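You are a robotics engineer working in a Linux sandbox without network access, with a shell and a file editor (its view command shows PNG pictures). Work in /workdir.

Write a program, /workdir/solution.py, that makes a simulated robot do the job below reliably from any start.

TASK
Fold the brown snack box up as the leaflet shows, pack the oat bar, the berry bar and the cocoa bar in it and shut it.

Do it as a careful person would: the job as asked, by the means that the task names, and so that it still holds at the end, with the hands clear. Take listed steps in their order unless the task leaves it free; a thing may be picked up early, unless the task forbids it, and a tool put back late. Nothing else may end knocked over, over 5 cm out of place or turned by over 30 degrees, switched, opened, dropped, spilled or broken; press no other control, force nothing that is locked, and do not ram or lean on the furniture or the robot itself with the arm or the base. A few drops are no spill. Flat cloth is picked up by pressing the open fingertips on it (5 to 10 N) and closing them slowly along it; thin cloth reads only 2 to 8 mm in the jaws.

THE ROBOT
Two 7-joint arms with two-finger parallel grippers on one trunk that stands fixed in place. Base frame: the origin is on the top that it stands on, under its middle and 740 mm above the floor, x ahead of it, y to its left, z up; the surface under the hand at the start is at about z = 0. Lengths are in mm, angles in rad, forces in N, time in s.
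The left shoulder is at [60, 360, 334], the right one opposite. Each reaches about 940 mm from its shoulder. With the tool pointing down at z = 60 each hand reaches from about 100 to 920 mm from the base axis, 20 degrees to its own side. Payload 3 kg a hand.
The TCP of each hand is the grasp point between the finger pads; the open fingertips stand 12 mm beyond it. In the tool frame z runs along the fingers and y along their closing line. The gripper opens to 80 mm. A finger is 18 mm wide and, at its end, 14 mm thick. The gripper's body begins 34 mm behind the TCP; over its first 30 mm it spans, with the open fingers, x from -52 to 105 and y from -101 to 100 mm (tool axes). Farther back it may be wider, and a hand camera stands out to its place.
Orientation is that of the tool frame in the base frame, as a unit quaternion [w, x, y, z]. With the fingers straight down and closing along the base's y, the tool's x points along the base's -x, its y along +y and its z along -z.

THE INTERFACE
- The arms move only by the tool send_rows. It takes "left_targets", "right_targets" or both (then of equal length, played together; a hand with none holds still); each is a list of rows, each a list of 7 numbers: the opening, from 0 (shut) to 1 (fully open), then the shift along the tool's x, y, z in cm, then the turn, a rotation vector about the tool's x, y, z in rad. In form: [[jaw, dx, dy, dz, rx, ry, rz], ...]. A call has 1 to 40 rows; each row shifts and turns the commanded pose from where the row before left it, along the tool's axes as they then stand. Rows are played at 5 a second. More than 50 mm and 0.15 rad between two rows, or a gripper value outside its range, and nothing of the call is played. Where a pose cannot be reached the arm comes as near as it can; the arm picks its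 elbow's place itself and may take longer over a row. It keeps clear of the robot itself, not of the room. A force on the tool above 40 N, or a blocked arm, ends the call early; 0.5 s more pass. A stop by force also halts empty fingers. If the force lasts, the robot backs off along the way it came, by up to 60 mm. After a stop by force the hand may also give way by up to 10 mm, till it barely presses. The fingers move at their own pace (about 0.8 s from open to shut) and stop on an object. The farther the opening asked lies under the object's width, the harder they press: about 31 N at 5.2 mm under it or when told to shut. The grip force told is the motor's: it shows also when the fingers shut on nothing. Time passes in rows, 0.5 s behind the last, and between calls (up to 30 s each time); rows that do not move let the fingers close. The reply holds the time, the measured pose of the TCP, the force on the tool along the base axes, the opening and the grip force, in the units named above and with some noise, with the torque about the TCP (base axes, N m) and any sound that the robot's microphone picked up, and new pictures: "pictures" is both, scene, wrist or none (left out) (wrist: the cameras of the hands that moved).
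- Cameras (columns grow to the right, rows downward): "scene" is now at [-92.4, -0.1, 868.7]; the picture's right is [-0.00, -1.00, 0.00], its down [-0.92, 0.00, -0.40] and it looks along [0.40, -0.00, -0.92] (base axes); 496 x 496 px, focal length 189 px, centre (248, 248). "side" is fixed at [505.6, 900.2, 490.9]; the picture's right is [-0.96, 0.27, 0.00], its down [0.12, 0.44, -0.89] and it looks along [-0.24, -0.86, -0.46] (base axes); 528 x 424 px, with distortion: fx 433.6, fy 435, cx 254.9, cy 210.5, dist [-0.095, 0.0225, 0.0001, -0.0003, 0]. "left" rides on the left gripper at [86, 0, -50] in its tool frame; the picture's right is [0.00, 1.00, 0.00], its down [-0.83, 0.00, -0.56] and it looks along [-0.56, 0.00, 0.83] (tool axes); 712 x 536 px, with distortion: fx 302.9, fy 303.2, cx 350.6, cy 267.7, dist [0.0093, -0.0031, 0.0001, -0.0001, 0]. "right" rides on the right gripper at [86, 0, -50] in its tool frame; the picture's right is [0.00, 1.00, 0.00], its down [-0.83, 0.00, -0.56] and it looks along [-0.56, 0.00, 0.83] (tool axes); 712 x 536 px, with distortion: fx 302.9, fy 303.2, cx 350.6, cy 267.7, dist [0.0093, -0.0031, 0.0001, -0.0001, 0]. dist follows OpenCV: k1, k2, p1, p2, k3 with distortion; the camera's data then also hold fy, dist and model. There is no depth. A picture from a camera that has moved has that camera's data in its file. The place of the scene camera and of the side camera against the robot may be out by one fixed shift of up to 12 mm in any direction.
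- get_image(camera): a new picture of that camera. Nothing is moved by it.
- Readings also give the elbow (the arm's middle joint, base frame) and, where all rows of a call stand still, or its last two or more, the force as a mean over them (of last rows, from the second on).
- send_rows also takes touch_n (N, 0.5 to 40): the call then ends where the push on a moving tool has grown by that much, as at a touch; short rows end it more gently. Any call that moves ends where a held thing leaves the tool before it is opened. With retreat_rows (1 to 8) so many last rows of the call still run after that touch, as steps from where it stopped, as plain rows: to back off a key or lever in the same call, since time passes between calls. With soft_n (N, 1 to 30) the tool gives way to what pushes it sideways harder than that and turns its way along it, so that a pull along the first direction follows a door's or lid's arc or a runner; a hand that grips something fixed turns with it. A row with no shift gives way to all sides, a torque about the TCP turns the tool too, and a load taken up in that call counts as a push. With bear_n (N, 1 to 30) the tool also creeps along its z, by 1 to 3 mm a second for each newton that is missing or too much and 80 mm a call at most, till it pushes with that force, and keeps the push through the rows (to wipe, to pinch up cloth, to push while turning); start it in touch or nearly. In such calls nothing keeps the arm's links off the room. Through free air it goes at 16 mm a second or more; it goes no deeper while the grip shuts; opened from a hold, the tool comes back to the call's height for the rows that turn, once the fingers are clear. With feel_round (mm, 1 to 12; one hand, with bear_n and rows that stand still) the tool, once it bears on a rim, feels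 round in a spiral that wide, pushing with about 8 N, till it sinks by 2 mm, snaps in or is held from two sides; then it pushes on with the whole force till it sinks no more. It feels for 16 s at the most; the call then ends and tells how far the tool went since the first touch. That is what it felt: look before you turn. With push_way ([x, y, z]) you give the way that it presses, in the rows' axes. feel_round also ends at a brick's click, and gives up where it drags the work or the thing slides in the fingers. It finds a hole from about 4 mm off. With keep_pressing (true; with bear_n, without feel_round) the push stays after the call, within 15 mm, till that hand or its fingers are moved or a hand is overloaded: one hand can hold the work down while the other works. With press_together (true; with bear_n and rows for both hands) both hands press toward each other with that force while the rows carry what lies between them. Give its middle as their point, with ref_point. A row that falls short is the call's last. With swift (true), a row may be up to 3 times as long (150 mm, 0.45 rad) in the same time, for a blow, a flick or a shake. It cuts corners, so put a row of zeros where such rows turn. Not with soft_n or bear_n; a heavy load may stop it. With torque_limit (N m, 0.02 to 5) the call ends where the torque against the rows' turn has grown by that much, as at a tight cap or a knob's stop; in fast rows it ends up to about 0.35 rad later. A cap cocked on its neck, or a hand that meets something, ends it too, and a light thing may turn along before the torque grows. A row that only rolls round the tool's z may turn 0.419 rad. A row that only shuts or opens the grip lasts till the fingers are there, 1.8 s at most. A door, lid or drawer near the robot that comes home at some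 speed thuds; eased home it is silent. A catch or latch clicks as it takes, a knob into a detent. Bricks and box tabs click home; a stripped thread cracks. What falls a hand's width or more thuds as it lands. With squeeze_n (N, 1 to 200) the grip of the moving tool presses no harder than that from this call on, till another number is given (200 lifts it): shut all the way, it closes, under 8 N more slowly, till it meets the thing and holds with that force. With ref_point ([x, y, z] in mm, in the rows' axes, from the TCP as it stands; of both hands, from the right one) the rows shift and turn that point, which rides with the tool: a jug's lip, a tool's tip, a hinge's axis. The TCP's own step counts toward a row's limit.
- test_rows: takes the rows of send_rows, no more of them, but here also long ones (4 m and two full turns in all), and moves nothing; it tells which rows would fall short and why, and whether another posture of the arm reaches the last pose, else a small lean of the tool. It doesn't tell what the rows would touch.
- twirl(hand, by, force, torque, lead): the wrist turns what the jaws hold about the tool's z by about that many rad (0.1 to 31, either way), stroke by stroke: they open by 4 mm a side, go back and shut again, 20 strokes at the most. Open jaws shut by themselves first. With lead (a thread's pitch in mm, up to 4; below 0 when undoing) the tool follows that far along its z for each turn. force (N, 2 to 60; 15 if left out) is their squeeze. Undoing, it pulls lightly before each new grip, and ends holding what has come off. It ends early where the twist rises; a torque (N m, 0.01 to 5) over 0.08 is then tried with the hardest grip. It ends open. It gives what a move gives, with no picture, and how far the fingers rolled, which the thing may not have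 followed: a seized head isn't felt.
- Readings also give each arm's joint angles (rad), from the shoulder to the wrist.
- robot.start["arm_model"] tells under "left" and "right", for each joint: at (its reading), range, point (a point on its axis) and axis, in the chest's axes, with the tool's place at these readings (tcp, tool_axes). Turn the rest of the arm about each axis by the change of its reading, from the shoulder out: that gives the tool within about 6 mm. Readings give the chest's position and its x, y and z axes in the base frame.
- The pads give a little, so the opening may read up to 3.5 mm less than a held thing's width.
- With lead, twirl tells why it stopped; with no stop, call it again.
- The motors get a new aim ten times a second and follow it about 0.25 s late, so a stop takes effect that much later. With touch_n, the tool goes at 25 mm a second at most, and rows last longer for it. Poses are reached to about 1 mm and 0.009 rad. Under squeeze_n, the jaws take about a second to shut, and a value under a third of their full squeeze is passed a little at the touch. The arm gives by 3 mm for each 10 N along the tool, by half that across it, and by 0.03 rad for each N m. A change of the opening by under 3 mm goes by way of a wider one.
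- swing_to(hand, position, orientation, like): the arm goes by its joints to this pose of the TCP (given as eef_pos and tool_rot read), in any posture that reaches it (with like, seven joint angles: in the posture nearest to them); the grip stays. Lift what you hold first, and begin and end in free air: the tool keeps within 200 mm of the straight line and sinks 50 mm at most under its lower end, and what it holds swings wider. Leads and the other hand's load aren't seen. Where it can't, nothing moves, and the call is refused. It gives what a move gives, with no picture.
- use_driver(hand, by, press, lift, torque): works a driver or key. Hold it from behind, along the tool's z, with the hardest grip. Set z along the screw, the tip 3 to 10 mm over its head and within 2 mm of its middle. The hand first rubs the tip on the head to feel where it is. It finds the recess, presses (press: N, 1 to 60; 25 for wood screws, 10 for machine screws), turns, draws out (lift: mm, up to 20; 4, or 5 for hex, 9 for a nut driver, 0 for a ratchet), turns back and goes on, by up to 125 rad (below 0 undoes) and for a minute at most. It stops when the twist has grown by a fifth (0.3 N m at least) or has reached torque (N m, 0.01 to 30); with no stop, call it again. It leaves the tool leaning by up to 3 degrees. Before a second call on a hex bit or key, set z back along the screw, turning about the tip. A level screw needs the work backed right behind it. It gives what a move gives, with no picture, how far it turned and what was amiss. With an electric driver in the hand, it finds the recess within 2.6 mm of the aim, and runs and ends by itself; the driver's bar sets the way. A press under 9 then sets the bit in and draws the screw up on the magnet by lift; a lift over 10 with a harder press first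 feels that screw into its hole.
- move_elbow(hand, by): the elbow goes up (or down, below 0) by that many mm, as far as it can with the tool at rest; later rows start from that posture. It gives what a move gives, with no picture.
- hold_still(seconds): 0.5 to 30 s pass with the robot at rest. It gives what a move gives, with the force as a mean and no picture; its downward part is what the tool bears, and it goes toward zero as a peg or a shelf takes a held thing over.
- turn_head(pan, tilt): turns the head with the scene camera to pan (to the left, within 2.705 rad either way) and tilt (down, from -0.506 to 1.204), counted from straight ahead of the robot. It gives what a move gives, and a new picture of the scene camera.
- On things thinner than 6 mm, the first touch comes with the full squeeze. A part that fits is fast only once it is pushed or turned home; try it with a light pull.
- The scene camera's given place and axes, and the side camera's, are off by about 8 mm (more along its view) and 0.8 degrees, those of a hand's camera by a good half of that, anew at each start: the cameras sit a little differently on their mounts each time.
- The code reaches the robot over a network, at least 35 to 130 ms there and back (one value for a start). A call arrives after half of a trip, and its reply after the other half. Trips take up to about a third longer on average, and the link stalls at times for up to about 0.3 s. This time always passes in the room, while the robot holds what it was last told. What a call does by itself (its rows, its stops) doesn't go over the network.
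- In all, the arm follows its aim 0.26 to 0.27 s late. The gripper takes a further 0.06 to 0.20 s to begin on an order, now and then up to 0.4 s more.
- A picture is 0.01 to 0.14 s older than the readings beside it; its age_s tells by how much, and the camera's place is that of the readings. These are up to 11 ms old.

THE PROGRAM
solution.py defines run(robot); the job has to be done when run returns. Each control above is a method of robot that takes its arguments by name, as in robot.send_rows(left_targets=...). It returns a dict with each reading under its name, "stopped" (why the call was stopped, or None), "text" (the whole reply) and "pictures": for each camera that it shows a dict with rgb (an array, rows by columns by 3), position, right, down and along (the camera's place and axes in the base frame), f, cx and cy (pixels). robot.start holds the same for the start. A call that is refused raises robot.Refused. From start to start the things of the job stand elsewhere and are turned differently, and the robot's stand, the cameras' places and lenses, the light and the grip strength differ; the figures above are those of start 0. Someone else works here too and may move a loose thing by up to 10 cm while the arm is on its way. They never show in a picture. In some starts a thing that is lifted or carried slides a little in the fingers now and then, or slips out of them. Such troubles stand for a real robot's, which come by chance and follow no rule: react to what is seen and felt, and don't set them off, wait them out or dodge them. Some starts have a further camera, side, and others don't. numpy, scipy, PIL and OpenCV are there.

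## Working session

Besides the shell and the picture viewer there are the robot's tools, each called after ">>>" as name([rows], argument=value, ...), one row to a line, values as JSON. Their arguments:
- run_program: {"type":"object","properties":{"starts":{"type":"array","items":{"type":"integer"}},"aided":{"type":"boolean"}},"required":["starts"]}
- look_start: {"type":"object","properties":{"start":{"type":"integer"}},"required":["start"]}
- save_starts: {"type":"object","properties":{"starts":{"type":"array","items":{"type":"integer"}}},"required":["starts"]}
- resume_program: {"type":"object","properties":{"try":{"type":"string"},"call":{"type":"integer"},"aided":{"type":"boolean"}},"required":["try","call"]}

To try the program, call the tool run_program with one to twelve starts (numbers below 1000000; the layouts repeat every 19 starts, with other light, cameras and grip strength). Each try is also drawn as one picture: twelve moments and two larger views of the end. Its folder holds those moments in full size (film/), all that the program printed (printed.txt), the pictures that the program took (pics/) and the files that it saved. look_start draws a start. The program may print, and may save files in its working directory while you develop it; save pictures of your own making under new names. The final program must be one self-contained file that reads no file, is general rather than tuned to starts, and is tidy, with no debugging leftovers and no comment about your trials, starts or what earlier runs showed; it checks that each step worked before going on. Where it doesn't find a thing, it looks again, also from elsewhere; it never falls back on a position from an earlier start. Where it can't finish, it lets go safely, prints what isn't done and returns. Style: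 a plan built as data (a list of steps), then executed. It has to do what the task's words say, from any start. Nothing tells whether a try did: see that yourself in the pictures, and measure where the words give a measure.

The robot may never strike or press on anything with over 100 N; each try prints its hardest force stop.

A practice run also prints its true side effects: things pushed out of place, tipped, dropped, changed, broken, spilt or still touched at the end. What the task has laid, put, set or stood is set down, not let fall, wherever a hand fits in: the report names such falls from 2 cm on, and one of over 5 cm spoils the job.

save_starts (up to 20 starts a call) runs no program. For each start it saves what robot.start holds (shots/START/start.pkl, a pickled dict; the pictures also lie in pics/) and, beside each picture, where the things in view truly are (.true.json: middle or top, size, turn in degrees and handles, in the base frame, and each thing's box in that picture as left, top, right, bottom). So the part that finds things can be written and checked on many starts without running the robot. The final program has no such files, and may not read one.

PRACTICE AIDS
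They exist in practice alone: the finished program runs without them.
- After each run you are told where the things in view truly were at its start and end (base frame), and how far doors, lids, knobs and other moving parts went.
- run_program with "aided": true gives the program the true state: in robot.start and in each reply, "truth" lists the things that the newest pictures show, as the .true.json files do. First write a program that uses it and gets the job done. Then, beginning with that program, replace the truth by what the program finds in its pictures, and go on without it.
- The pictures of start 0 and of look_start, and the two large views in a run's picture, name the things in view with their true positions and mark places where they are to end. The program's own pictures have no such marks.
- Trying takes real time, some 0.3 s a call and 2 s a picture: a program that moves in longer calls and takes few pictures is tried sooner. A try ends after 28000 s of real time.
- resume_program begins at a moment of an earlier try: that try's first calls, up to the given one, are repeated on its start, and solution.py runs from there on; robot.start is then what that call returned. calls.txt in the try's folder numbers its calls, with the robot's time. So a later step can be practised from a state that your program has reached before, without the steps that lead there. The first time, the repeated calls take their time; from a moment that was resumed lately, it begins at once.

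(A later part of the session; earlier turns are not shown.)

```bash
cd /workdir && cat core.py
```

```text
import math
from collections import namedtuple
from itertools import product

import cv2
import numpy as np
from scipy.spatial.transform import Rotation

X, Y, Z = np.eye(3)
OTHER = {'left': 'right', 'right': 'left'}


class Trouble(Exception):
    """A step cannot be carried out."""


# ---------------------------------------------------------------- geometry

def vec(*parts):
    return np.array(parts, float)


def norm(v):
    return np.linalg.norm(v, axis=-1)


def sin(deg):
    return math.sin(math.radians(deg))


def cos(deg):
    return math.cos(math.radians(deg))


def wrap(deg, period=360):
    return (deg + period / 2) % period - period / 2


def rot(axis, deg):
    x, y, z = axis
    K = np.array([[0, -z, y], [z, 0, -x], [-y, x, 0]])
    return np.eye(3) + sin(deg) * K + (1 - cos(deg)) * K @ K


def rotvec(R):
    return Rotation.from_matrix(R).as_rotvec()


def heading(deg):
    return vec(cos(deg), sin(deg), 0)


def down(azimuth, lean=0, roll=0):
    """Fingers down, the camera toward azimuth; lean > 0 tips the wrist to the camera's side."""
    return rot(Z, azimuth) @ rot(Y, lean) @ rot(X, roll) @ np.diag([1., -1, -1])


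def between(a, b, step, turn=0.14):
    """Evenly spaced poses after a, up to and including b."""
    rv = rotvec(a[1].T @ b[1])
    n = max(1, math.ceil(max(norm(b[0] - a[0]) / step, norm(rv) / turn)))
    return [(a[0] + (b[0] - a[0]) * k / n, a[1] @ Rotation.from_rotvec(rv * k / n).as_matrix())
            for k in range(1, n + 1)]


# ---------------------------------------------------------------- the arms

DH = [(0, 334, 0), (0, 0, -90), (0, 316, 90), (82.5, 0, 90), (-82.5, 384, -90), (0, 0, 90), (88, 0, 90)]
SIGN = {'right': vec(1, 1, 1, -1, 1, -1, 1), 'left': vec(-1, 1, -1, -1, -1, -1, -1)}
ZERO = vec(0, 0, 0, 0, 0, math.pi, 0)
LIMITS = np.array([[-2.862, 2.862], [-1.728, 1.728], [-2.862, 2.862], [0.105, 3.037],
                   [-2.862, 2.862], [-0.576, 3.124], [-3.648, 2.077]])
BASE = {'left': vec(60, 360, 0), 'right': vec(60, -360, 0)}
TOOL = np.array([[-1, 0, 0, 0], [0, -1, 0, 0], [0, 0, 1, 207], [0, 0, 0, 1.]])
HAND, FINGER = 8, 9
# Spheres that cover an arm: link, centre in the link's frame, radius.
SPHERES = np.array(
    [(0, 0, 0, 20, 75), (0, 0, 0, 80, 65), (0, 0, 0, 140, 58), (0, -70, 30, 25, 55), (0, -70, -30, 25, 55),
     (1, 0, -75, 0, 56), (1, 0, -30, 0, 60), (1, 0, -25, -70, 58), (1, 0, 0, -130, 60),
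     (2, 0, 0, 30, 58), (2, 0, 0, 75, 56), (2, 0, -70, 25, 58), (2, 0, -130, 0, 58), (2, 0, -180, 0, 56),
     (3, 0, 0, -100, 58), (3, 25, 15, -55, 56), (3, 82, 58, 0, 54), (3, 82, 25, 0, 55),
     (4, 0, 0, 25, 55), (4, 0, 0, 58, 54), (4, -55, 50, 15, 56), (4, -82, 100, 0, 57),
     (5, 0, 35, 0, 50), (5, 0, 82, 0, 49), (5, 0, 0, -230, 56), (5, 0, 35, -180, 52), (5, 0, 72, -135, 34),
     (5, 0, 85, -95, 32), (5, 0, 88, -55, 38),
     (6, 0, 0, 5, 50), (6, 45, 0, 0, 50), (6, 88, 38, 0, 45), (6, 88, -10, 0, 46),
     (7, 0, 0, 70, 46), (7, 0, 55, 85, 28), (7, 0, -55, 85, 28)]
    + [(HAND, 0, y, z, r) for y in range(-80, 81, 20) for z, r in ((-55, 23), (-85, 28))]
    + [(HAND, -35, 0, -54, 21), (HAND, -35, 0, -70, 21), (HAND, 45, 0, -88, 14), (HAND, 66, 0, -78, 12),
       (HAND, 88, 0, -66, 23)]
    + [(FINGER, 0, s * y, z, r) for s in (1, -1) for y, z, r in ((8, 3, 10), (10, -18, 13))], float)
LINK, RADIUS = SPHERES[:, 0].astype(int), SPHERES[:, 4]
MAST = np.array([(0, 0, 15, 48), (0, 0, 55, 40), (50, 10, 90, 18), (50, -10, 90, 18)]
                + [(x, 0, 90, 28) for x in (20, -20, -60, -100)]
                + [(-6 - 0.195 * (z - 100), 0, z, 21) for z in range(110, 860, 20)], float)


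def frames(hand, Q):
    """Frames of the base, the seven links and the tool for each row of joint angles."""
    angles = SIGN[hand] * Q + ZERO
    c, s = np.cos(angles), np.sin(angles)
    F = np.zeros((len(Q), 9, 4, 4))
    F[:, 0] = np.eye(4)
    F[:, 0, :3, 3] = BASE[hand]
    for j, (a, d, twist) in enumerate(DH):
        ca, sa = round(cos(twist)), round(sin(twist))
        T = np.zeros((len(Q), 4, 4))
        T[:, 0, 0], T[:, 0, 1] = c[:, j], -s[:, j]
        T[:, 1, 0], T[:, 1, 1] = s[:, j] * ca, c[:, j] * ca
        T[:, 2, 0], T[:, 2, 1] = s[:, j] * sa, c[:, j] * sa
        T[:, :, 2:] = [[0, a], [-sa, -sa * d], [ca, ca * d], [0, 1]]
        F[:, j + 1] = F[:, j] @ T
    F[:, 8] = F[:, 7] @ TOOL
    return F


def tool_pose(hand, q):
    T = frames(hand, q[None])[0, 8]
    return T[:3, 3], T[:3, :3]


def solve(hand, P, R, Q, pull=0):
    """Joint angles near Q for the poses P, R, and which of them were reached."""
    rest, Q = Q, Q.copy()
    todo = np.arange(len(Q))
    for k in range(pull + 14):
        F = frames(hand, Q[todo])
        miss = np.c_[(P[todo] - F[:, 8, :3, 3]) / 300, rotvec(R[todo] @ F[:, 8, :3, :3].transpose(0, 2, 1))]
        if k >= pull:
            off = np.abs(miss).max(1) > 1e-3
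            todo, F, miss = todo[off], F[off], miss[off]
            if not len(todo):
                break
        axes = F[:, 1:8, :3, 2] * SIGN[hand][:, None]
        Jt = np.concatenate([np.cross(axes, (F[:, 8:, :3, 3] - F[:, 1:8, :3, 3]) / 300), axes], 2)
        J = Jt.transpose(0, 2, 1)
        drift = (0.7 * (k < pull) * (rest[todo] - Q[todo]))[..., None]
        step = (drift + Jt @ np.linalg.solve(J @ Jt + 1e-5 * np.eye(6), miss[..., None] - J @ drift))[..., 0]
        Q[todo] += step * np.minimum(1, 0.5 / (np.abs(step).max(1, keepdims=True) + 1e-9))
    reached = np.ones(len(Q), bool)
    reached[todo] = False
    return Q, reached


def usual_posture(hand, P, R, swivel):
    wrist, sign = P - R[:, :, 2] * 207 - BASE[hand], SIGN[hand][0]
    bearing = np.arctan2(wrist[:, 1], wrist[:, 0])
    roll = math.pi - sign * (np.arctan2(-R[:, 0, 1], R[:, 1, 1]) + math.pi - bearing)
    one = np.ones(len(P))
    return np.c_[sign * bearing - 1.2 * swivel, 0.1 - 0.3 * np.abs(swivel) * one, 1.2 * swivel * one, 2.5 * one,
                 0.6 * swivel * one, 0.6 * one, (roll + 3.927) % (2 * math.pi) - 3.927]


def joint_room(Q):
    return np.minimum(Q - LIMITS[:, 0], LIMITS[:, 1] - Q).min(-1)


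def spheres(hand, Q, jaw):
    centres = SPHERES[:, 1:4].copy()
    if hand == 'left':
        centres[np.isin(LINK, (1, 3, 5)), 1] *= -1
        centres[np.isin(LINK, (2, 4, 6)), 2] *= -1
    centres[LINK == FINGER, 1] += np.sign(centres[LINK == FINGER, 1]) * 40 * jaw
    F = frames(hand, Q)[:, np.minimum(LINK, HAND)]
    return (F[..., :3, :3] @ centres[..., None])[..., 0] + F[..., :3, 3]


def distances(A, B):
    squares = (A * A).sum(-1)[..., None] + (B * B).sum(-1)[..., None, :] - 2 * A @ np.swapaxes(B, -1, -2)
    return np.sqrt(np.maximum(squares, 0))


def arms_apart(A, B):
    """Gap between two arms' spheres; hands are known better than links and may come closer."""
    sure = 15 * np.outer(LINK >= HAND, LINK >= HAND)
    return (distances(A, B) - (RADIUS[:, None] + RADIUS - sure)).min((-1, -2))


# ---------------------------------------------------------------- the box

def both_sides(name, parent, hinge, outward, outline):
    return {name + tag: (parent.replace('*', tag), (s * hinge[0], hinge[1]), (s * outward[0], outward[1]),
                         [(s * u, v) for u, v in outline][::s]) for tag, s in (('+', 1), ('-', -1))}


def symmetric(half):
    return half + [(-u, v) for u, v in half[::-1]]


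# Panels of the flat blank in the box's frame (u across, v toward the front wall):
# parent, a point on the crease, direction away from the parent, outline.
PANELS = {
    'floor': (None, (0, -91.5), (0, 1), symmetric([(86.3, -91.5), (86.3, 91.5)])),
    **both_sides('side', 'floor', (86.3, 0), (1, 0), [(86.3, -89), (135.3, -89), (135.3, 89), (86.3, 89)]),
    **both_sides('front ear', 'side*', (112, 88), (0, 1),
                 [(90.5, 89), (133, 89), (133, 129.5), (123, 149.5), (90.5, 149.5)]),
    **both_sides('back ear', 'side*', (112, -88), (0, -1),
                 [(91.5, -89), (91.5, -143.5), (123, -143.5), (133, -123.5), (133, -89)]),
    'front': ('floor', (0, 91.5), (0, 1), symmetric([(88.5, 91.5), (88.5, 138.5)])),
    'top': ('front', (0, 138.5), (0, 1), symmetric([(86, 138.5), (86, 145.6)])),
    'inner': ('top', (0, 145.6), (0, 1), symmetric([(84.5, 145.6), (82, 192.5)])),
    'back': ('floor', (0, -91.5), (0, -1), symmetric([(88.5, -139), (88.5, -91.5)])),
    'lid': ('back', (0, -139), (0, -1), symmetric([(84, -312), (84, -139)])),
    'flap': ('lid', (0, -312), (0, -1), symmetric([(67, -353), (78, -312)])),
    **both_sides('wing', 'lid', (82, -225), (1, 0),
                 [(84, -306), (123, -291), (123, -187), (106, -159), (92, -147), (84, -145)])}
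CARD, WALL = 3.0, 50.5
BAR, BATTERY = vec(120, 36, 19), vec(140, 68, 26)
SIZES = {'oat': BAR, 'berry': BAR, 'cocoa': BAR, 'battery': BATTERY}


class Box:
    """Where the box lies, how far each crease is folded and how far the tray is tipped back (degrees)."""

    def __init__(self, xy=(0, 0), yaw=0, angles=None):
        self.xy, self.yaw = vec(*xy[:2]), yaw
        self.angles = {**dict.fromkeys(PANELS, 0.0), **(angles or {})}

    def moved(self, xy, yaw):
        return Box(xy, yaw, self.angles)

    def folded(self, angles):
        return Box(self.xy, self.yaw, {**self.angles, **angles})

    @property
    def R(self):
        return rot(Z, self.yaw)

    def at(self, *p):
        return np.r_[self.xy, 0] + self.R @ vec(*p)

    def local(self, p):
        return (p - np.r_[self.xy, 0]) @ self.R

    def pose(self, p, R):
        return self.at(*p), self.R @ R

    def placements(self):
        """For each panel the turn and shift that take its flat outline to where it is."""
        placed = {}
        for name, (parent, hinge, outward, _) in PANELS.items():
            R0, t0 = placed[parent] if parent else (self.R, np.r_[self.xy, 0])
            R, pivot = rot((outward[1], -outward[0], 0), self.angles[name]), vec(*hinge, CARD / 2)
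            placed[name] = (R0 @ R, t0 + R0 @ (pivot - R @ pivot))
        return placed

    def outline(self, names=PANELS):
        return np.vstack([np.c_[PANELS[name][3], np.zeros(len(PANELS[name][3]))] @ R.T + t
                          for name, (R, t) in self.placements().items() if name in names])

    def blocks(self):
        blocks = []
        for name, (R, t) in self.placements().items():
            outline = np.array(PANELS[name][3])
            low, high = outline.min(0), outline.max(0)
            blocks.append((R, t + R @ vec(*(low + high) / 2, CARD / 2), vec(*(high - low) / 2, CARD / 2)))
        return blocks


# ---------------------------------------------------------------- planning

def block_gap(P, radii, blocks):
    gap = np.full(P.shape[:-2], 999.0)
    for R, centre, half in blocks:
        d = np.abs((P - centre) @ R) - half
        gap = np.minimum(gap, (norm(np.maximum(d, 0)) + np.minimum(d.max(-1), 0) - radii).min(-1))
    return gap


def easel_gap(P, radii, xy, yaw):
    L = (P - np.r_[xy, 0]) @ rot(Z, yaw)
    faces = np.maximum(-0.879 * (L[..., 0] + 96.5) + 0.477 * L[..., 2], 0.986 * (L[..., 0] - 96.5) + 0.166 * L[..., 2])
    section, end = np.maximum(faces, L[..., 2] - 265), np.abs(L[..., 1]) - 210
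    outside = np.hypot(np.maximum(section, 0), np.maximum(end, 0))
    return (outside + np.minimum(np.maximum(section, end), 0) - radii).min(-1)


# One hand's way through some poses, as wished and as the arm would take it.
Way = namedtuple('Way', 'hand jaw poses cost detail', defaults=(0, None))
Track = namedtuple('Track', 'way Q spheres room cost')


class Room:
    """What the arms have to keep clear of."""

    def __init__(self):
        self.box, self.easel, self.things, self.carrier = Box(), None, {}, None
        self.wall, self.ahead = -555, 610
        self.barred = []        # postures to which the robot found no way

    def gaps(self, hand, Q, jaw, fingers=True):
        P = spheres(hand, Q, jaw)
        moving, outer = LINK >= 2, (LINK >= 5) & (fingers | (LINK < FINGER))
        M, O = P[:, moving], P[:, outer]
        gaps = {
            'joints': joint_room(Q) * 200,
            'mast': (distances(M, MAST[:, :3]) - RADIUS[moving, None] - MAST[:, 3]).min((1, 2)),
            'itself': (distances(O, P[:, LINK <= 1]) - RADIUS[outer, None] - RADIUS[LINK <= 1]).min((1, 2)),
            'wall': (M[..., 1] - RADIUS[moving]).min(1) - self.wall,
            'ahead': (np.maximum(self.ahead - O[..., 0] + 0.3 * O[..., 2], O[..., 2] - 280) - RADIUS[outer]).min(1),
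            'table': (O[..., 2] - RADIUS[outer]).min(1) + 10,
            'box': block_gap(O, RADIUS[outer], self.box.blocks()) + 10,
            'things': block_gap(O, RADIUS[outer], self.things.values()) + 10}
        if self.easel:
            gaps['easel'] = easel_gap(M, RADIUS[moving], *self.easel)
        if 'battery' in self.things:
            gaps['battery'] = block_gap(P[:, LINK == FINGER], RADIUS[LINK == FINGER], [self.things['battery']]) + 4
        if hand == self.carrier:
            tool = frames(hand, Q)[:, None, 8, :3]
            bar = tool[..., 3] - 10 * Z + vec(-44, 0, 44)[:, None] * np.cross(tool[..., 1], Z)
            gaps['bar to easel'], gaps['bar to box'] = easel_gap(bar, 28, *self.easel), block_gap(bar, 22, self.box.blocks())
        return P, gaps

    def tracks(self, ways, ignore=(), swivels=(0, 0.35, -0.35, 0.7, -0.7)):
        """All postures that take the ways, best first; from its third pose on a way may move the box."""
        found = []
        for hand, jaw, count in sorted({(w.hand, w.jaw, len(w.poses)) for w in ways}):
            group = [w for w in ways if (w.hand, w.jaw, len(w.poses)) == (hand, jaw, count)]
            index, swivel = np.repeat(np.arange(len(group)), len(swivels)), np.tile(swivels, len(group))
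            P, R = (np.array([[pose[i] for pose in w.poses] for w in group]) for i in (0, 1))
            Q = usual_posture(hand, P[index, 0], R[index, 0], swivel)
            room, history = np.full(len(Q), 999.0), []
            for k in range(count):
                if not len(Q):
                    break
                Q, reached = solve(hand, P[index, k], R[index, k], Q, pull=0 if k else 8)
                S, gaps = self.gaps(hand, Q, jaw, fingers=False)
                wrist = P[index, k] - 207 * R[index, k, :, 2] - BASE[hand]
                gaps['cramped'] = np.maximum(norm(wrist[:, :2]) - 245, wrist[:, 2] - 470)
                room = np.min([room] + [gap for name, gap in gaps.items()
                                        if name not in ignore and (name != 'box' or k < 2)], 0)
                keep = reached & (room > 0)
                history = [(q[keep], s[keep]) for q, s in history + [(Q, S)]]
                Q, room, index, swivel = Q[keep], room[keep], index[keep], swivel[keep]
            found += [Track(group[index[i]], np.array([q[i] for q, _ in history]), np.array([s[i] for _, s in history]),
                            room[i], group[index[i]].cost + 4 * abs(swivel[i])) for i in range(len(Q))]
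        found = [t for t in found if not any(t.way.hand == hand and np.abs(t.Q[0] - q).max() < 0.2 for hand, q in self.barred)]
        return sorted(found, key=lambda t: -merit(t.room, t.cost))


AMPLE = 35


def merit(room, cost):
    return np.minimum(room, AMPLE) - cost


def best_pair(workers, holders, extra=lambda worker, holder: 0):
    """The tracks for two hands that leave the most room, and that room."""
    best = (-999, None, None, -999)
    for worker in workers:
        side, y = np.sign(BASE[worker.way.hand][1]), worker.way.poses[0][0][1]
        mates = [(t, worker.cost + t.cost + extra(worker.way.detail, t.way.detail) + max(0, side * (t.way.poses[0][0][1] - y) - 60) / 4)
                 for t in holders if t.way.hand != worker.way.hand]
        mates = [(t, cost) for t, cost in mates if merit(min(worker.room, t.room), cost) > best[0]]
        if not mates:
            continue
        cost, room = vec(*(c for _, c in mates)), vec(*(min(t.room, worker.room) for t, _ in mates))
        alive = np.arange(len(mates))
        for k, held in [(k, -1) for k in range(len(worker.spheres))[::-1]] + [(0, 0)]:
            if len(alive):
                others = np.array([mates[i][0].spheres[held] for i in alive])
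                room[alive] = np.minimum(room[alive], arms_apart(worker.spheres[k], others))
                alive = alive[merit(room[alive], cost[alive]) > best[0]]
        if len(alive):
            i = alive[np.argmax(merit(room[alive], cost[alive]))]
            best = (merit(room[i], cost[i]), worker, mates[i][0], room[i])
    return best[1:]
```

```bash
cd /workdir && cat arms.py && cat dbg.py mk.sh ev.py ev2.py
```

```text
# ---------------------------------------------------------------- moving

TIP = 12.2          # the fingertips stand this far beyond the TCP
LEAST_ROOM = 6


def parked(hand, position, azimuth):
    p, R = vec(*position)[None], down(azimuth)[None]
    return solve(hand, p, R, usual_posture(hand, p, R, 0), pull=8)[0][0]


PARKED = {'left': parked('left', (280, 530, 380), 160), 'right': parked('right', (330, -378, 370), 180)}


class Arms:
    """Moves the two arms and keeps track of what they were last told."""

    def __init__(self, robot, room):
        self.robot, self.room, self.reply = robot, room, robot.start
        self.jaw = {hand: round(min(1.0, self.width(hand) / 80), 1) for hand in OTHER}
        self.aim = {hand: self.pose(hand) for hand in OTHER}
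        self.engaged, self.clicks = set(), 0
        self.random = np.random.default_rng(0)

    def pose(self, hand):
        w, x, y, z = self.reply[hand + '_tool_rot']
        return vec(*self.reply[hand + '_eef_pos']), Rotation.from_quat([x, y, z, w]).as_matrix()

    def joints(self, hand):
        return vec(*self.reply[hand + '_joint angles'])

    def force(self, hand):
        return vec(*self.reply[hand + '_contact_force'])

    def width(self, hand):
        return self.reply[hand + '_width']

    def body(self, hand):
        return spheres(hand, self.joints(hand)[None], self.jaw[hand])[0]

    def rows(self, hand, poses, step):
        """Rows from the last aim through the poses; a pose's third item is a new opening."""
        last, rows = self.aim[hand], []
        for pose in poses:
            part = between(last, pose, step)
            jaws = np.linspace(self.jaw[hand], pose[2] if len(pose) > 2 else self.jaw[hand], len(part) + 1)[1:]
            for jaw, (p, R) in zip(jaws, part):
                rows.append([float(x) for x in (jaw, *((p - last[0]) @ last[1] / 10), *rotvec(last[1].T @ R))])
                last = (p, R)
            self.jaw[hand] = float(jaws[-1])
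        return rows

    def move(self, hand, *poses, step=40, still=0, push=None, may_stop=False, **options):
        """Takes the tool through the poses; tells whether it got to the end."""
        rows = self.rows(hand, poses, step)
        rows += [[self.jaw[hand], 0, 0, 0, 0, 0, 0]] * still
        if push is not None:
            options['push_way'] = [float(x) for x in push @ self.aim[hand][1]]
        stopped = None
        while rows and not stopped:
            self.reply = self.robot.send_rows(**{hand + '_targets': rows[:40]}, pictures='none', **options)
            stopped = self.reply['stopped'] or ('out of reach' in self.reply['text'] and 'out of reach')
            self.clicks += sum(line.count('click') for line in self.reply['text'].split('\n') if 'heard' in line)
            rows = rows[40:]
        wanted = poses[-1][:2] if poses else self.aim[hand]
        (p, R), force = self.pose(hand), self.force(hand)
        loaded = norm(force) > 2
        if loaded:
            p = p - R @ (vec(0.15, 0.15, 0.3) * (force @ R))
        if stopped:
            self.aim[hand] = (p, R if norm(rotvec(R.T @ wanted[1])) > 0.02 else wanted[1])
        elif 'bear_n' in options or (norm(force) < 12 and np.abs(p - wanted[0]).max() > 1.6):
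            self.aim[hand] = (p, wanted[1])
        else:
            self.aim[hand] = wanted
        if stopped and not may_stop:
            raise Trouble(f'the {hand} hand was stopped: {stopped}')
        return not stopped

    def shift(self, hand, by, **options):
        p, R = self.aim[hand]
        return self.move(hand, (p + by, R), **options)

    def grip(self, hand, jaw, **options):
        if jaw != self.jaw[hand] or options:
            self.jaw[hand] = jaw
            self.move(hand, still=1, **options)

    def wait(self, seconds):
        self.reply = self.robot.hold_still(seconds=seconds)

    def release(self, hand):
        if hand in self.engaged:
            self.engaged.discard(hand)
            self.shift(hand, 8 * Z, may_stop=True)

    def rise(self, hand, height=85):
        self.release(hand)
        for _ in range(3):
            if self.aim[hand][0][2] > height - 2 or self.shift(hand, Z * (height - self.aim[hand][0][2]), may_stop=True):
                return

    def routes(self, hand, goal, search, vias=(), margin=26):
        """Lists of postures that lead to the goal by free straight joint moves, simple ones first."""
        start, other = self.joints(hand), self.body(OTHER[hand])

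        def gaps(Q):
            S, found = self.room.gaps(hand, Q, self.jaw[hand])
            return np.array([found.pop('joints') + 20, arms_apart(S, other), *found.values()])

        at_ends = gaps(np.array([start, goal])).min(1, keepdims=True)
        need = np.minimum(np.minimum(at_ends - 3, 0.65 * at_ends), margin)

        def free(a, b):
            Q = np.linspace(a, b, int(np.abs(b - a).max() / 0.04) + 2)
            return (gaps(Q[len(Q) // 8::len(Q) // 4 + 1]) >= need).all() and (gaps(Q) >= need).all()

        def escapes(q):
            (p, R), side = tool_pose(hand, q), np.sign(BASE[hand][1])
            steps = np.array([(0, 0, 60), (0, 0, 130), (0, 0, 220), (60, 0, 130), (0, 100 * side, 60),
                              (60, 120 * side, 150), (80, 0, 260), (0, -50 * side, 100)])
            Q, reached = solve(hand, p + steps, np.tile(R, (len(steps), 1, 1)), np.tile(q, (len(steps), 1)))
            Q = [*Q[reached]] + [q + vec(0, -a, 0, -b, 0, a + b, 0) for a, b in ((0.3, 0), (0.35, 0.25), (0.6, 0.4))]
            return [[q]] + [[q, higher] for higher in Q if free(q, higher)]

        def shortened(path):
            k = next(k for k in range(len(path) - 1, 0, -1) if k == 1 or free(path[0], path[k]))
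            return [path[k]] + (shortened(path[k:]) if k < len(path) - 1 else [])

        if free(start, goal):
            yield [goal]
        for via in vias:
            path = [start, *via, goal]
            if all(free(a, b) for a, b in zip(path, path[1:])):
                yield shortened(path)
        trees = escapes(start), escapes(goal)
        joined = [a + b[::-1] for a in trees[0] for b in trees[1]][1:]
        for path in sorted(joined, key=lambda path: norm(np.diff(path, axis=0)).sum() + 0.3 * len(path)):
            if all(free(a, b) for a, b in zip(path, path[1:])):
                yield path[1:]
        for k in range(2000 if search else 0):
            mine, yours = trees[k % 2], trees[1 - k % 2]
            path = mine[self.random.integers(len(mine))]
            path = path + [path[-1] + self.random.normal(0, 0.25, 7)]
            if free(*path[-2:]):
                mine.append(path)
                mate = min(yours, key=lambda p: norm(p[-1] - path[-1]))
                if free(path[-1], mate[-1]):
                    a, b = (mate, path) if k % 2 else (path, mate)
                    yield shortened(a + b[::-1])

    def leg(self, hand, goal):
        """One straight joint move; a short one goes by rows where the robot will not swing."""
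        start, (p, R) = self.joints(hand), tool_pose(hand, goal)
        x, y, z, w = Rotation.from_matrix(R).as_quat().tolist()
        try:
            self.reply = self.robot.swing_to(hand=hand, position=p.tolist(), orientation=[w, x, y, z], like=goal.tolist())
        except self.robot.Refused:
            return np.abs(goal - start).max() < 0.7 and self.move(
                hand, *[tool_pose(hand, q) for q in np.linspace(start, goal, 7)[1:]], may_stop=True)
        self.aim[hand] = self.pose(hand)
        if self.reply['stopped']:
            raise Trouble(f'the {hand} arm was stopped: {self.reply["stopped"]}')
        return True

    def try_swing(self, hand, goal, search=False):
        if np.abs(self.joints(hand) - goal).max() < 0.02:
            return True
        routes = self.routes(hand, goal, search)
        for _ in range(5):
            route, before = next(routes, None), self.reply
            if route is None or all(self.leg(hand, q) for q in route):
                return route is not None
            if self.reply is not before:
                routes = self.routes(hand, goal, search)
        return False

    def swing(self, hand, goal):
        other = OTHER[hand]
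        if self.try_swing(hand, goal):
            return
        if other not in self.engaged:
            self.rise(other)
            self.try_swing(other, PARKED[other])
        if not self.try_swing(hand, goal, search=True):
            self.room.barred.append((hand, goal))
            raise Trouble(f'no free way for the {hand} arm')

    def glide(self, hand, goal):
        """Like a swing, but low and in short legs, through the lane between the robot and the leaflet."""
        Q = np.linspace(self.joints(hand), goal, 8)
        F = frames(hand, Q)[:, 8]
        line, vias = np.linspace(F[0, :3, 3], F[-1, :3, 3], 8), []
        for up, x in product((0, 50, 100), (300, 275, 250, 340)):
            lane = np.maximum(x, 60 + np.sqrt(np.maximum(0, (x + 25) ** 2 - (line[:, 1] - BASE[hand][1]) ** 2)))
            via, reached = solve(hand, np.c_[lane, line[:, 1], line[:, 2] + up], F[:, :3, :3], Q)
            vias += [via[reached], via[1:-1][reached[1:-1]]]
        route = next(self.routes(hand, goal, True, vias, 12), None)
        if route is None:
            raise Trouble(f'no free way for the {hand} arm')
        for a, b in zip([Q[0]] + route, route):
            for q in np.linspace(a, b, int(np.abs(b - a).max() / 0.5) + 2)[1:]:
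                p, R = tool_pose(hand, q)
                p[2] = max(p[2], line[:, 2].min())
                if not self.leg(hand, solve(hand, p[None], R[None], q[None])[0][0]):
                    raise Trouble(f'no free way for the {hand} arm')

    def park(self, hand):
        self.rise(hand)
        self.swing(hand, PARKED[hand])

    def begin(self, track):
        """Brings a hand to the start of its track, with the other arm out of the way."""
        hand, other = track.way.hand, OTHER[track.way.hand]
        self.rise(hand)
        if other not in self.engaged and arms_apart(track.spheres, self.body(other)).min() < 40:
            self.park(other)
        self.grip(hand, track.way.jaw)
        self.swing(hand, track.Q[0])
        return hand

    def options(self, ways, ignore=()):
        """The tracks for these ways that leave room for the other arm, best first."""
        found = []
        for track in self.room.tracks([w for w in ways if w.hand not in self.engaged], ignore):
            other = OTHER[track.way.hand]
            body = self.body(other) if other in self.engaged else spheres(other, PARKED[other][None], 1)[0]
            found.append(track._replace(room=min(track.room, arms_apart(track.spheres, body).min())))
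        return sorted((t for t in found if t.room >= LEAST_ROOM), key=lambda t: -merit(t.room, t.cost))

    def choose(self, ways, ignore=()):
        return next(iter(self.options(ways, ignore)), None)

import time,pickle,os,functools
np.set_printoptions(suppress=True,precision=1,linewidth=200)
NAMES={'left side':'side+','right side':'side-','left front ear':'front ear+','right front ear':'front ear-','left back ear':'back ear+','right back ear':'back ear-','front wall':'front','wall top':'top','inner wall':'inner','back wall':'back','lid':'lid','lid flap':'flap','left lid wing':'wing+','right lid wing':'wing-'}
LOG=open('log.txt','w'); REC=open('looks.pkl','wb'); T0=time.time(); STATE={'n':0,'clock':0,'step':'','truth':None}
def log(*a): print(f"{STATE['n']:4d} {STATE['clock']:6.1f}",*a,file=LOG,flush=True)
def short(b): return f"({b.xy[0]:.1f},{b.xy[1]:.1f},{b.yaw:.1f}) "+' '.join(f"{n.replace('front ear','fe').replace('back ear','be')}={a:.0f}" for n,a in b.angles.items() if abs(a)>1.5)
class Truth:
    def __init__(s): s.box=Box(); s.easel=None; s.bars={}; s.things={}; s.seen=set()
    def note(s,truth):
        piv=[]; box=s.box=s.box.folded({}); tilt=0; s.seen=set()
        for t in truth or []:
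            n=t['name'].replace('brown snack box','').strip(); s.seen.add(NAMES.get(n,n))
            if n=='leaflet': s.easel=(np.array(t['centre'][:2]),t['yaw']+90)
            if n=='': box.yaw=(t['yaw']+360)%360-180; tilt=t['tilt']; box.angles['floor']=tilt; box.xy=np.array(t['centre'][:2])+91.5*(1-cos(tilt))*box.R[:2,1]; piv.append((vec(0,0,0),t['centre']))
            if n in NAMES: box.angles[NAMES[n]]=t['now']
            if n.endswith(' bar'): s.bars[n[:-4]]=(Place(*t['centre'][:2],max(0,t['foot_top_z'][0]),t['yaw']),t['tilt'])
            if n=='battery pack' and t['centre'][0]<600: s.things[n]=(rot(Z,t['yaw']),vec(*t['centre']),vec(*t['size'])/2); s.bars['battery']=(Place(*t['centre'][:2],0,t['yaw']+90),0)
        if piv and tilt<1:
            T=Box(angles=box.angles).placements()
            for t in truth:
                n=NAMES.get(t['name'].replace('brown snack box','').strip())
                if n in ('side+','side-','front','back','lid','flap','top','inner') and (n in ('side+','side-','front','back') or abs(t['pivot'][2])<3):
                    R,o=T[n]; piv.append((o+R@vec(*PANELS[n][1],1.5),t['pivot']))
            if len(piv)>3:
                a=np.array([p[0][:2] for p in piv]); b=np.array([p[1][:2] for p in piv]); za=(a-a.mean(0))@[1,1j]; zb=(b-b.mean(0))@[1,1j]
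                yaw=np.degrees(np.angle((zb*za.conj()).sum()))
                if abs(yaw-box.yaw)<0.7: box.yaw=yaw; box.xy=b.mean(0)-rot(Z,yaw)[:2,:2]@a.mean(0)
TRUTH=Truth()
def plain(x):
    if isinstance(x,Box): return {'xy':x.xy,'yaw':x.yaw,'angles':dict(x.angles)}
    if isinstance(x,Place): return tuple(x)
    return x
class Loud:
    def __init__(s,r): s.r=r; s.start=r.start; s.Refused=r.Refused; s.job=None; s.shots=0; TRUTH.note(r.start.get('truth'))
    def __getattr__(s,n):
        def f(**k):
            STATE['n']+=1
            try: r=getattr(s.r,n)(**k)
            except s.r.Refused as e: STATE['n']-=1; log('  REFUSED',n,str(e)[:200]); raise
            STATE['clock']=r.get('clock',STATE['clock'])
            if n=='get_image':
                TRUTH.note(r.get('truth')); p=dict(r['pictures'][k['camera']]); p['rgb']=cv2.imencode('.png',p['rgb'])[1]; s.shots+=1
                r['pictures'][k['camera']]['id']=s.shots
                pickle.dump(('shot',s.shots,k['camera'],p,{a:b for a,b in {**s.job.arms.reply,**r}.items() if a not in('pictures','text','arm_model')}),REC); REC.flush()
                return r
            h=k.get('hand') or ('left' if 'left_targets' in k else 'right' if 'right_targets' in k else None)
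            extra=[l[:220] for l in r['text'].split('\n') if l.strip() and not l.startswith(('left_','right_','left joints','right joints','clock','chest','head','stops so far','hardest')) and 'changed by as much' not in l]
            if h:
                b=s.job.box; log('    ',n[:5],h[0],b.local(vec(*r[h+'_eef_pos'])),'F',vec(*r[h+'_contact_force'])@b.R,'w',r[h+'_width'],*[f'{a}={v}' for a,v in k.items() if a in('bear_n','touch_n','squeeze_n')],*extra)
                q={x:vec(*r[x+'_joint angles'])[None] for x in OTHER}; P,g=s.job.room.gaps(h,q[h],r[h+'_width']/80,False); g['apart']=arms_apart(P,spheres(OTHER[h],q[OTHER[h]],r[OTHER[h]+'_width']/80)[0])
                g={a:round(v[0]) for a,v in g.items() if v[0]<6 and a in('joints','mast','itself','wall','easel','apart') and not(a=='easel' and 'leaf' in STATE['step'])}
                if g or 'leant' in r['text']: log('     TIGHT',g,q[h][0].round(2).tolist())
            if n=='swing_to' and np.abs(np.array(r[h+'_joint angles'])-k['like']).max()>0.15: log('     swing off',(np.array(r[h+'_joint angles'])-k['like']).round(2).tolist())
            return r
        return f
def why(room,t):
    g=room.gaps(t.way.hand,t.Q,t.way.jaw,False)[1]; g['box']=g['box'][:2]
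    if isinstance(t.way.detail,Box): return t.way.hand[0]+f' at {room.box.local(t.way.poses[1][0])} to '+short(t.way.detail)
    return t.way.hand[0]+str(np.round(np.hstack([np.ravel(d) for d in (t.way.detail if isinstance(t.way.detail,tuple) else [t.way.detail or 0])])).astype(int).tolist()).replace(' ','')+''.join(f' {k[:2]}{v.min():.0f}' for k,v in g.items() if v.min()<22)
class TrueEyes:
    def __init__(s,arms): s.arms=arms
    def take(s,*cams):
        out=[]
        for c in cams:
            r=s.arms.robot.get_image(camera=c); out.append({'id':r['pictures'][c].get('id'),'camera':c,'seen':set(TRUTH.seen)})
        return out
    def has(s,views,n): return any(n in v['seen'] for v in views)
    def find_leaflet(s,views): return TRUTH.easel if s.has(views,'leaflet') else None
    def fit_box(s,views,box,panels=(),expected=None): return TRUTH.box.folded({}) if views else None
    find_box=fit_box
    def calibrate(s,views,box): return True
    def find_bar(s,views,name): return TRUTH.bars[name][0] if s.has(views,name+' bar') or name=='battery' else None
    def find_wall(s,views): return TRUTH.things['battery pack'][1][1]-962
    def bare(s,views,P): w=TRUTH.things['battery pack'][1][1]-975; return block_gap(P,0,TRUTH.things.values())>5 and w+25<P[:,1].min() and P[:,1].max()<w+1285
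def recorded(E):
    for name in ('find_leaflet','fit_box','find_box','calibrate','find_bar','find_wall'):
        def wrapped(s,views,*a,_f=getattr(E,name),_n=name):
            t=time.time(); out=_f(s,views,*a); ids=[v['id'] if isinstance(v,dict) else v.picture.get('id') for v in views]
            pickle.dump(('call',_n,ids,[plain(x) for x in a],plain(out),{'box':plain(TRUTH.box),'easel':TRUTH.easel,'bars':{n:(tuple(p),t) for n,(p,t) in TRUTH.bars.items()}},STATE['step'],STATE['n']),REC); REC.flush()
            log('  ',_n,ids,a[0] if _n=='find_bar' else '',short(out) if isinstance(out,Box) else np.array(out) if isinstance(out,Place) else out,f'{time.time()-t:.1f}s')
            if E is not TrueEyes and TRUTH.easel:
                log('     true',short(TRUTH.box) if 'box' in _n else TRUTH.bars.get(a[0]) if _n=='find_bar' else TRUTH.easel)
            return out
        setattr(E,name,wrapped)
    return E
def watch():
    begin,carry_out=Arms.begin,Job.carry_out
    def b(s,t): log('   begin',round(t.room),why(s.room,t)); return begin(s,t)
    Arms.begin=b
    init=Trouble.__init__
    def ti(s,m): log('!! TROUBLE',m); print(f"   ! {STATE['n']} {STATE['step']}: {m[:110]}"); init(s,m)
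    Trouble.__init__=ti
    def c(s,step):
        k=(PLAN+TIDYING).index(step); STATE['step']=f"{k} {step.action.__name__}{''.join(' '+str(a) for a in step.arguments[:1])}"
        pickle.dump({'box':plain(s.box),'true':plain(TRUTH.box),'easel':s.room.easel,'home':s.leaflet_home,'wall':s.room.wall,'things':TRUTH.things,'bars':{n:tuple(p) for n,p in s.places.items()},'offsets':getattr(s.eyes,'offsets',None),'n':STATE['n'],'clock':STATE['clock']},open(f'state{k}.pkl','wb'))
        log('== STEP',STATE['step'],f'real {time.time()-T0:.0f} cpu {time.process_time():.0f}'); return carry_out(s,step)
    Job.carry_out=c
def dev_run(robot,eyes=None,first=0,last=99,state=None):
    global Eyes
    Eyes=recorded(eyes or TrueEyes); watch(); loud=Loud(robot); job=loud.job=Job(loud)
    if state:
        s=pickle.load(open(state,'rb')); job.room.box=Box(**s['box']); TRUTH.box=Box(**s['true']); job.room.easel=s['easel']; job.leaflet_home=s['home']; STATE['n']=s['n']; job.room.wall=s['wall']; TRUTH.things=s['things']
        for n,p in s['bars'].items(): job.note(n,Place(*p))
        if s['offsets'] is not None: job.eyes.offsets=s['offsets']
    for k,step in enumerate(PLAN+TIDYING):
        if first<=k<=last:
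            reason=job.carry_out(step)
            if reason: print('FAILED',k,step.words,reason); break
    log('== END'); print('end',STATE['n'],round(STATE['clock']),'s; real',round(time.time()-T0),'cpu',round(time.process_time()),short(job.box))
    return job
def trace(*words):
    mv=Arms.move
    def move(s,hand,*p,**k):
        r=mv(s,hand,*p,**k)
        if any(w in STATE['step'] for w in words) and p and hand not in s.engaged and (s.engaged or 'shut' in STATE['step']): s.robot.get_image(camera=hand); log('        ',short(TRUTH.box))
        return r
    Arms.move=move
cat core.py arms.py ways.py $EYES job.py dbg.py > solution.py; cat >> solution.py
import sys,glob,time
from looks import *
exec(''.join(open('/workdir/'+f).read() for f in('core.py','arms.py','ways.py','eyes.py')))
np.set_printoptions(suppress=True,precision=2,linewidth=200)
RUNS='100_start22 100_start24 100_start25 100_start26 100_start38 092_start20 092_start42 092_start46 092_start54 090_start23 090_start27 090_start35 090_start36 086_start21'.split()
def short(b): return f"({b.xy[0]:.1f},{b.xy[1]:.1f},{b.yaw:.1f}) "+' '.join(f"{n.replace('front ear','fe').replace('back ear','be')}={a:.0f}" for n,a in b.angles.items() if abs(a)>1.5)
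class Rec:
    def __init__(s,run):
        s.run=run; s.shots,s.calls=load(run); s.arms=Arms.__new__(Arms); s.arms.room=Room(); s.eyes=Eyes(s.arms)
        c=s.first('find_leaflet'); [s.eyes.table_colour(v) for v in s.views(c['ids'])]
    def first(s,fn): return next(c for c in s.calls if c['fn']==fn)
    def view(s,i):
        sh=s.shots[i]; s.arms.reply=sh['readings']; s.arms.jaw={h:s.arms.width(h)/80 for h in OTHER}; v=s.eyes.view(sh['camera'],pic(sh)); v.id=i; return v
    def views(s,ids): return [s.view(i) for i in ids]
def draw(v,pieces,signal='card',reach=3,z=2,mask=True):
    im=cv2.resize(v.picture['rgb'],None,fx=z,fy=z,interpolation=cv2.INTER_CUBIC)
    if mask:
        m=cv2.resize(np.uint8(v.robot<3000),None,fx=8*z,fy=8*z,interpolation=cv2.INTER_NEAREST)[:im.shape[0],:im.shape[1]]; cv2.drawContours(im,cv2.findContours(m,1,2)[0],-1,(0,200,255),1)
    if pieces:
        e=v.edges(pieces,signal,reach); R,t=(np.array([p[i] for p in pieces])[e.piece] for i in(1,2)); P=(R@e.local[...,None])[...,0]+t
        for px,f,c in zip(v.project(P)[0],e.free,e.contrast): cv2.circle(im,tuple(np.int32((px+.5)*z-.5)),max(1,z-0),((0,255,0) if c>.5 else (255,0,0)) if f else ((255,255,0) if c>.5 else (255,0,255)),-1)
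    return label(im,str(getattr(v,'id','')))
from ev import *
OFF=pickle.load(open('off.pkl','rb')); rng=np.random.default_rng(0)
def err(b,t,names):
    return np.array([norm(b.outline([n])-t.outline([n])).max() for n in names])
def test(run,only=None,show=False):
    r=Rec(run); r.eyes.offsets=OFF[run]; ims=[]; rows=[]
    for c in r.calls:
        if c['fn']!='fit_box' or not c['ids'] or (only and c['ids'][0] not in only): continue
        V=r.views(c['ids']); b=Box(**c['args'][0]); T=Box(**c['truth']['box']); panels=tuple(p for p in (c['args'][1] if len(c['args'])>1 else ()) if p!='floor'); exp=c['args'][2] if len(c['args'])>2 else None
        b=b.moved(b.xy+rng.normal(0,1.5,2),b.yaw+rng.normal(0,.5)); t=time.time(); f=r.eyes.fit_box(V,b,panels,exp); t=time.time()-t; D=r.eyes.debug
        tag=f"{run[-2:]} {c['step'][:16]:16s} {c['ids'][0]:3d} {''.join(v.camera[0] for v in V):2s}"
        if f is None: print(tag,'NONE',np.round(D[:4]),D[4],'was off',(T.xy-b.xy).round(),round(T.yaw-b.yaw))
        else:
            d=T.local(np.r_[f.xy,0])[:2]; dy=f.yaw-T.yaw; da={n:round(f.angles[n]-T.angles[n]) for n in PANELS if abs(f.angles[n]-T.angles[n])>(3.5 if n in panels else 9)}
            rows.append((len(V),V[0].camera[0],*d,dy,D[1]/D[0],t))
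            if only or norm(d)>2.5 or abs(dy)>1 or da or D[1]/D[0]<.8: print(tag,d.round(1),round(dy,1),da,np.round(D[:4]),D[4],f'{t:.1f}s')
        if show: ims+=[draw(v,box_pieces(f or T),z=1,mask=False) for v in V if v.camera!='scene']
    if not only:
        for cam in 'lr':
            A=np.array([x[2:] for x in rows if x[1]==cam]); print('  ',run,cam,len(A),'mean',A.mean(0),'std',A.std(0)[:3])
    return ims
if __name__=='__main__':
    for run in sys.argv[1:]: test(run)
```

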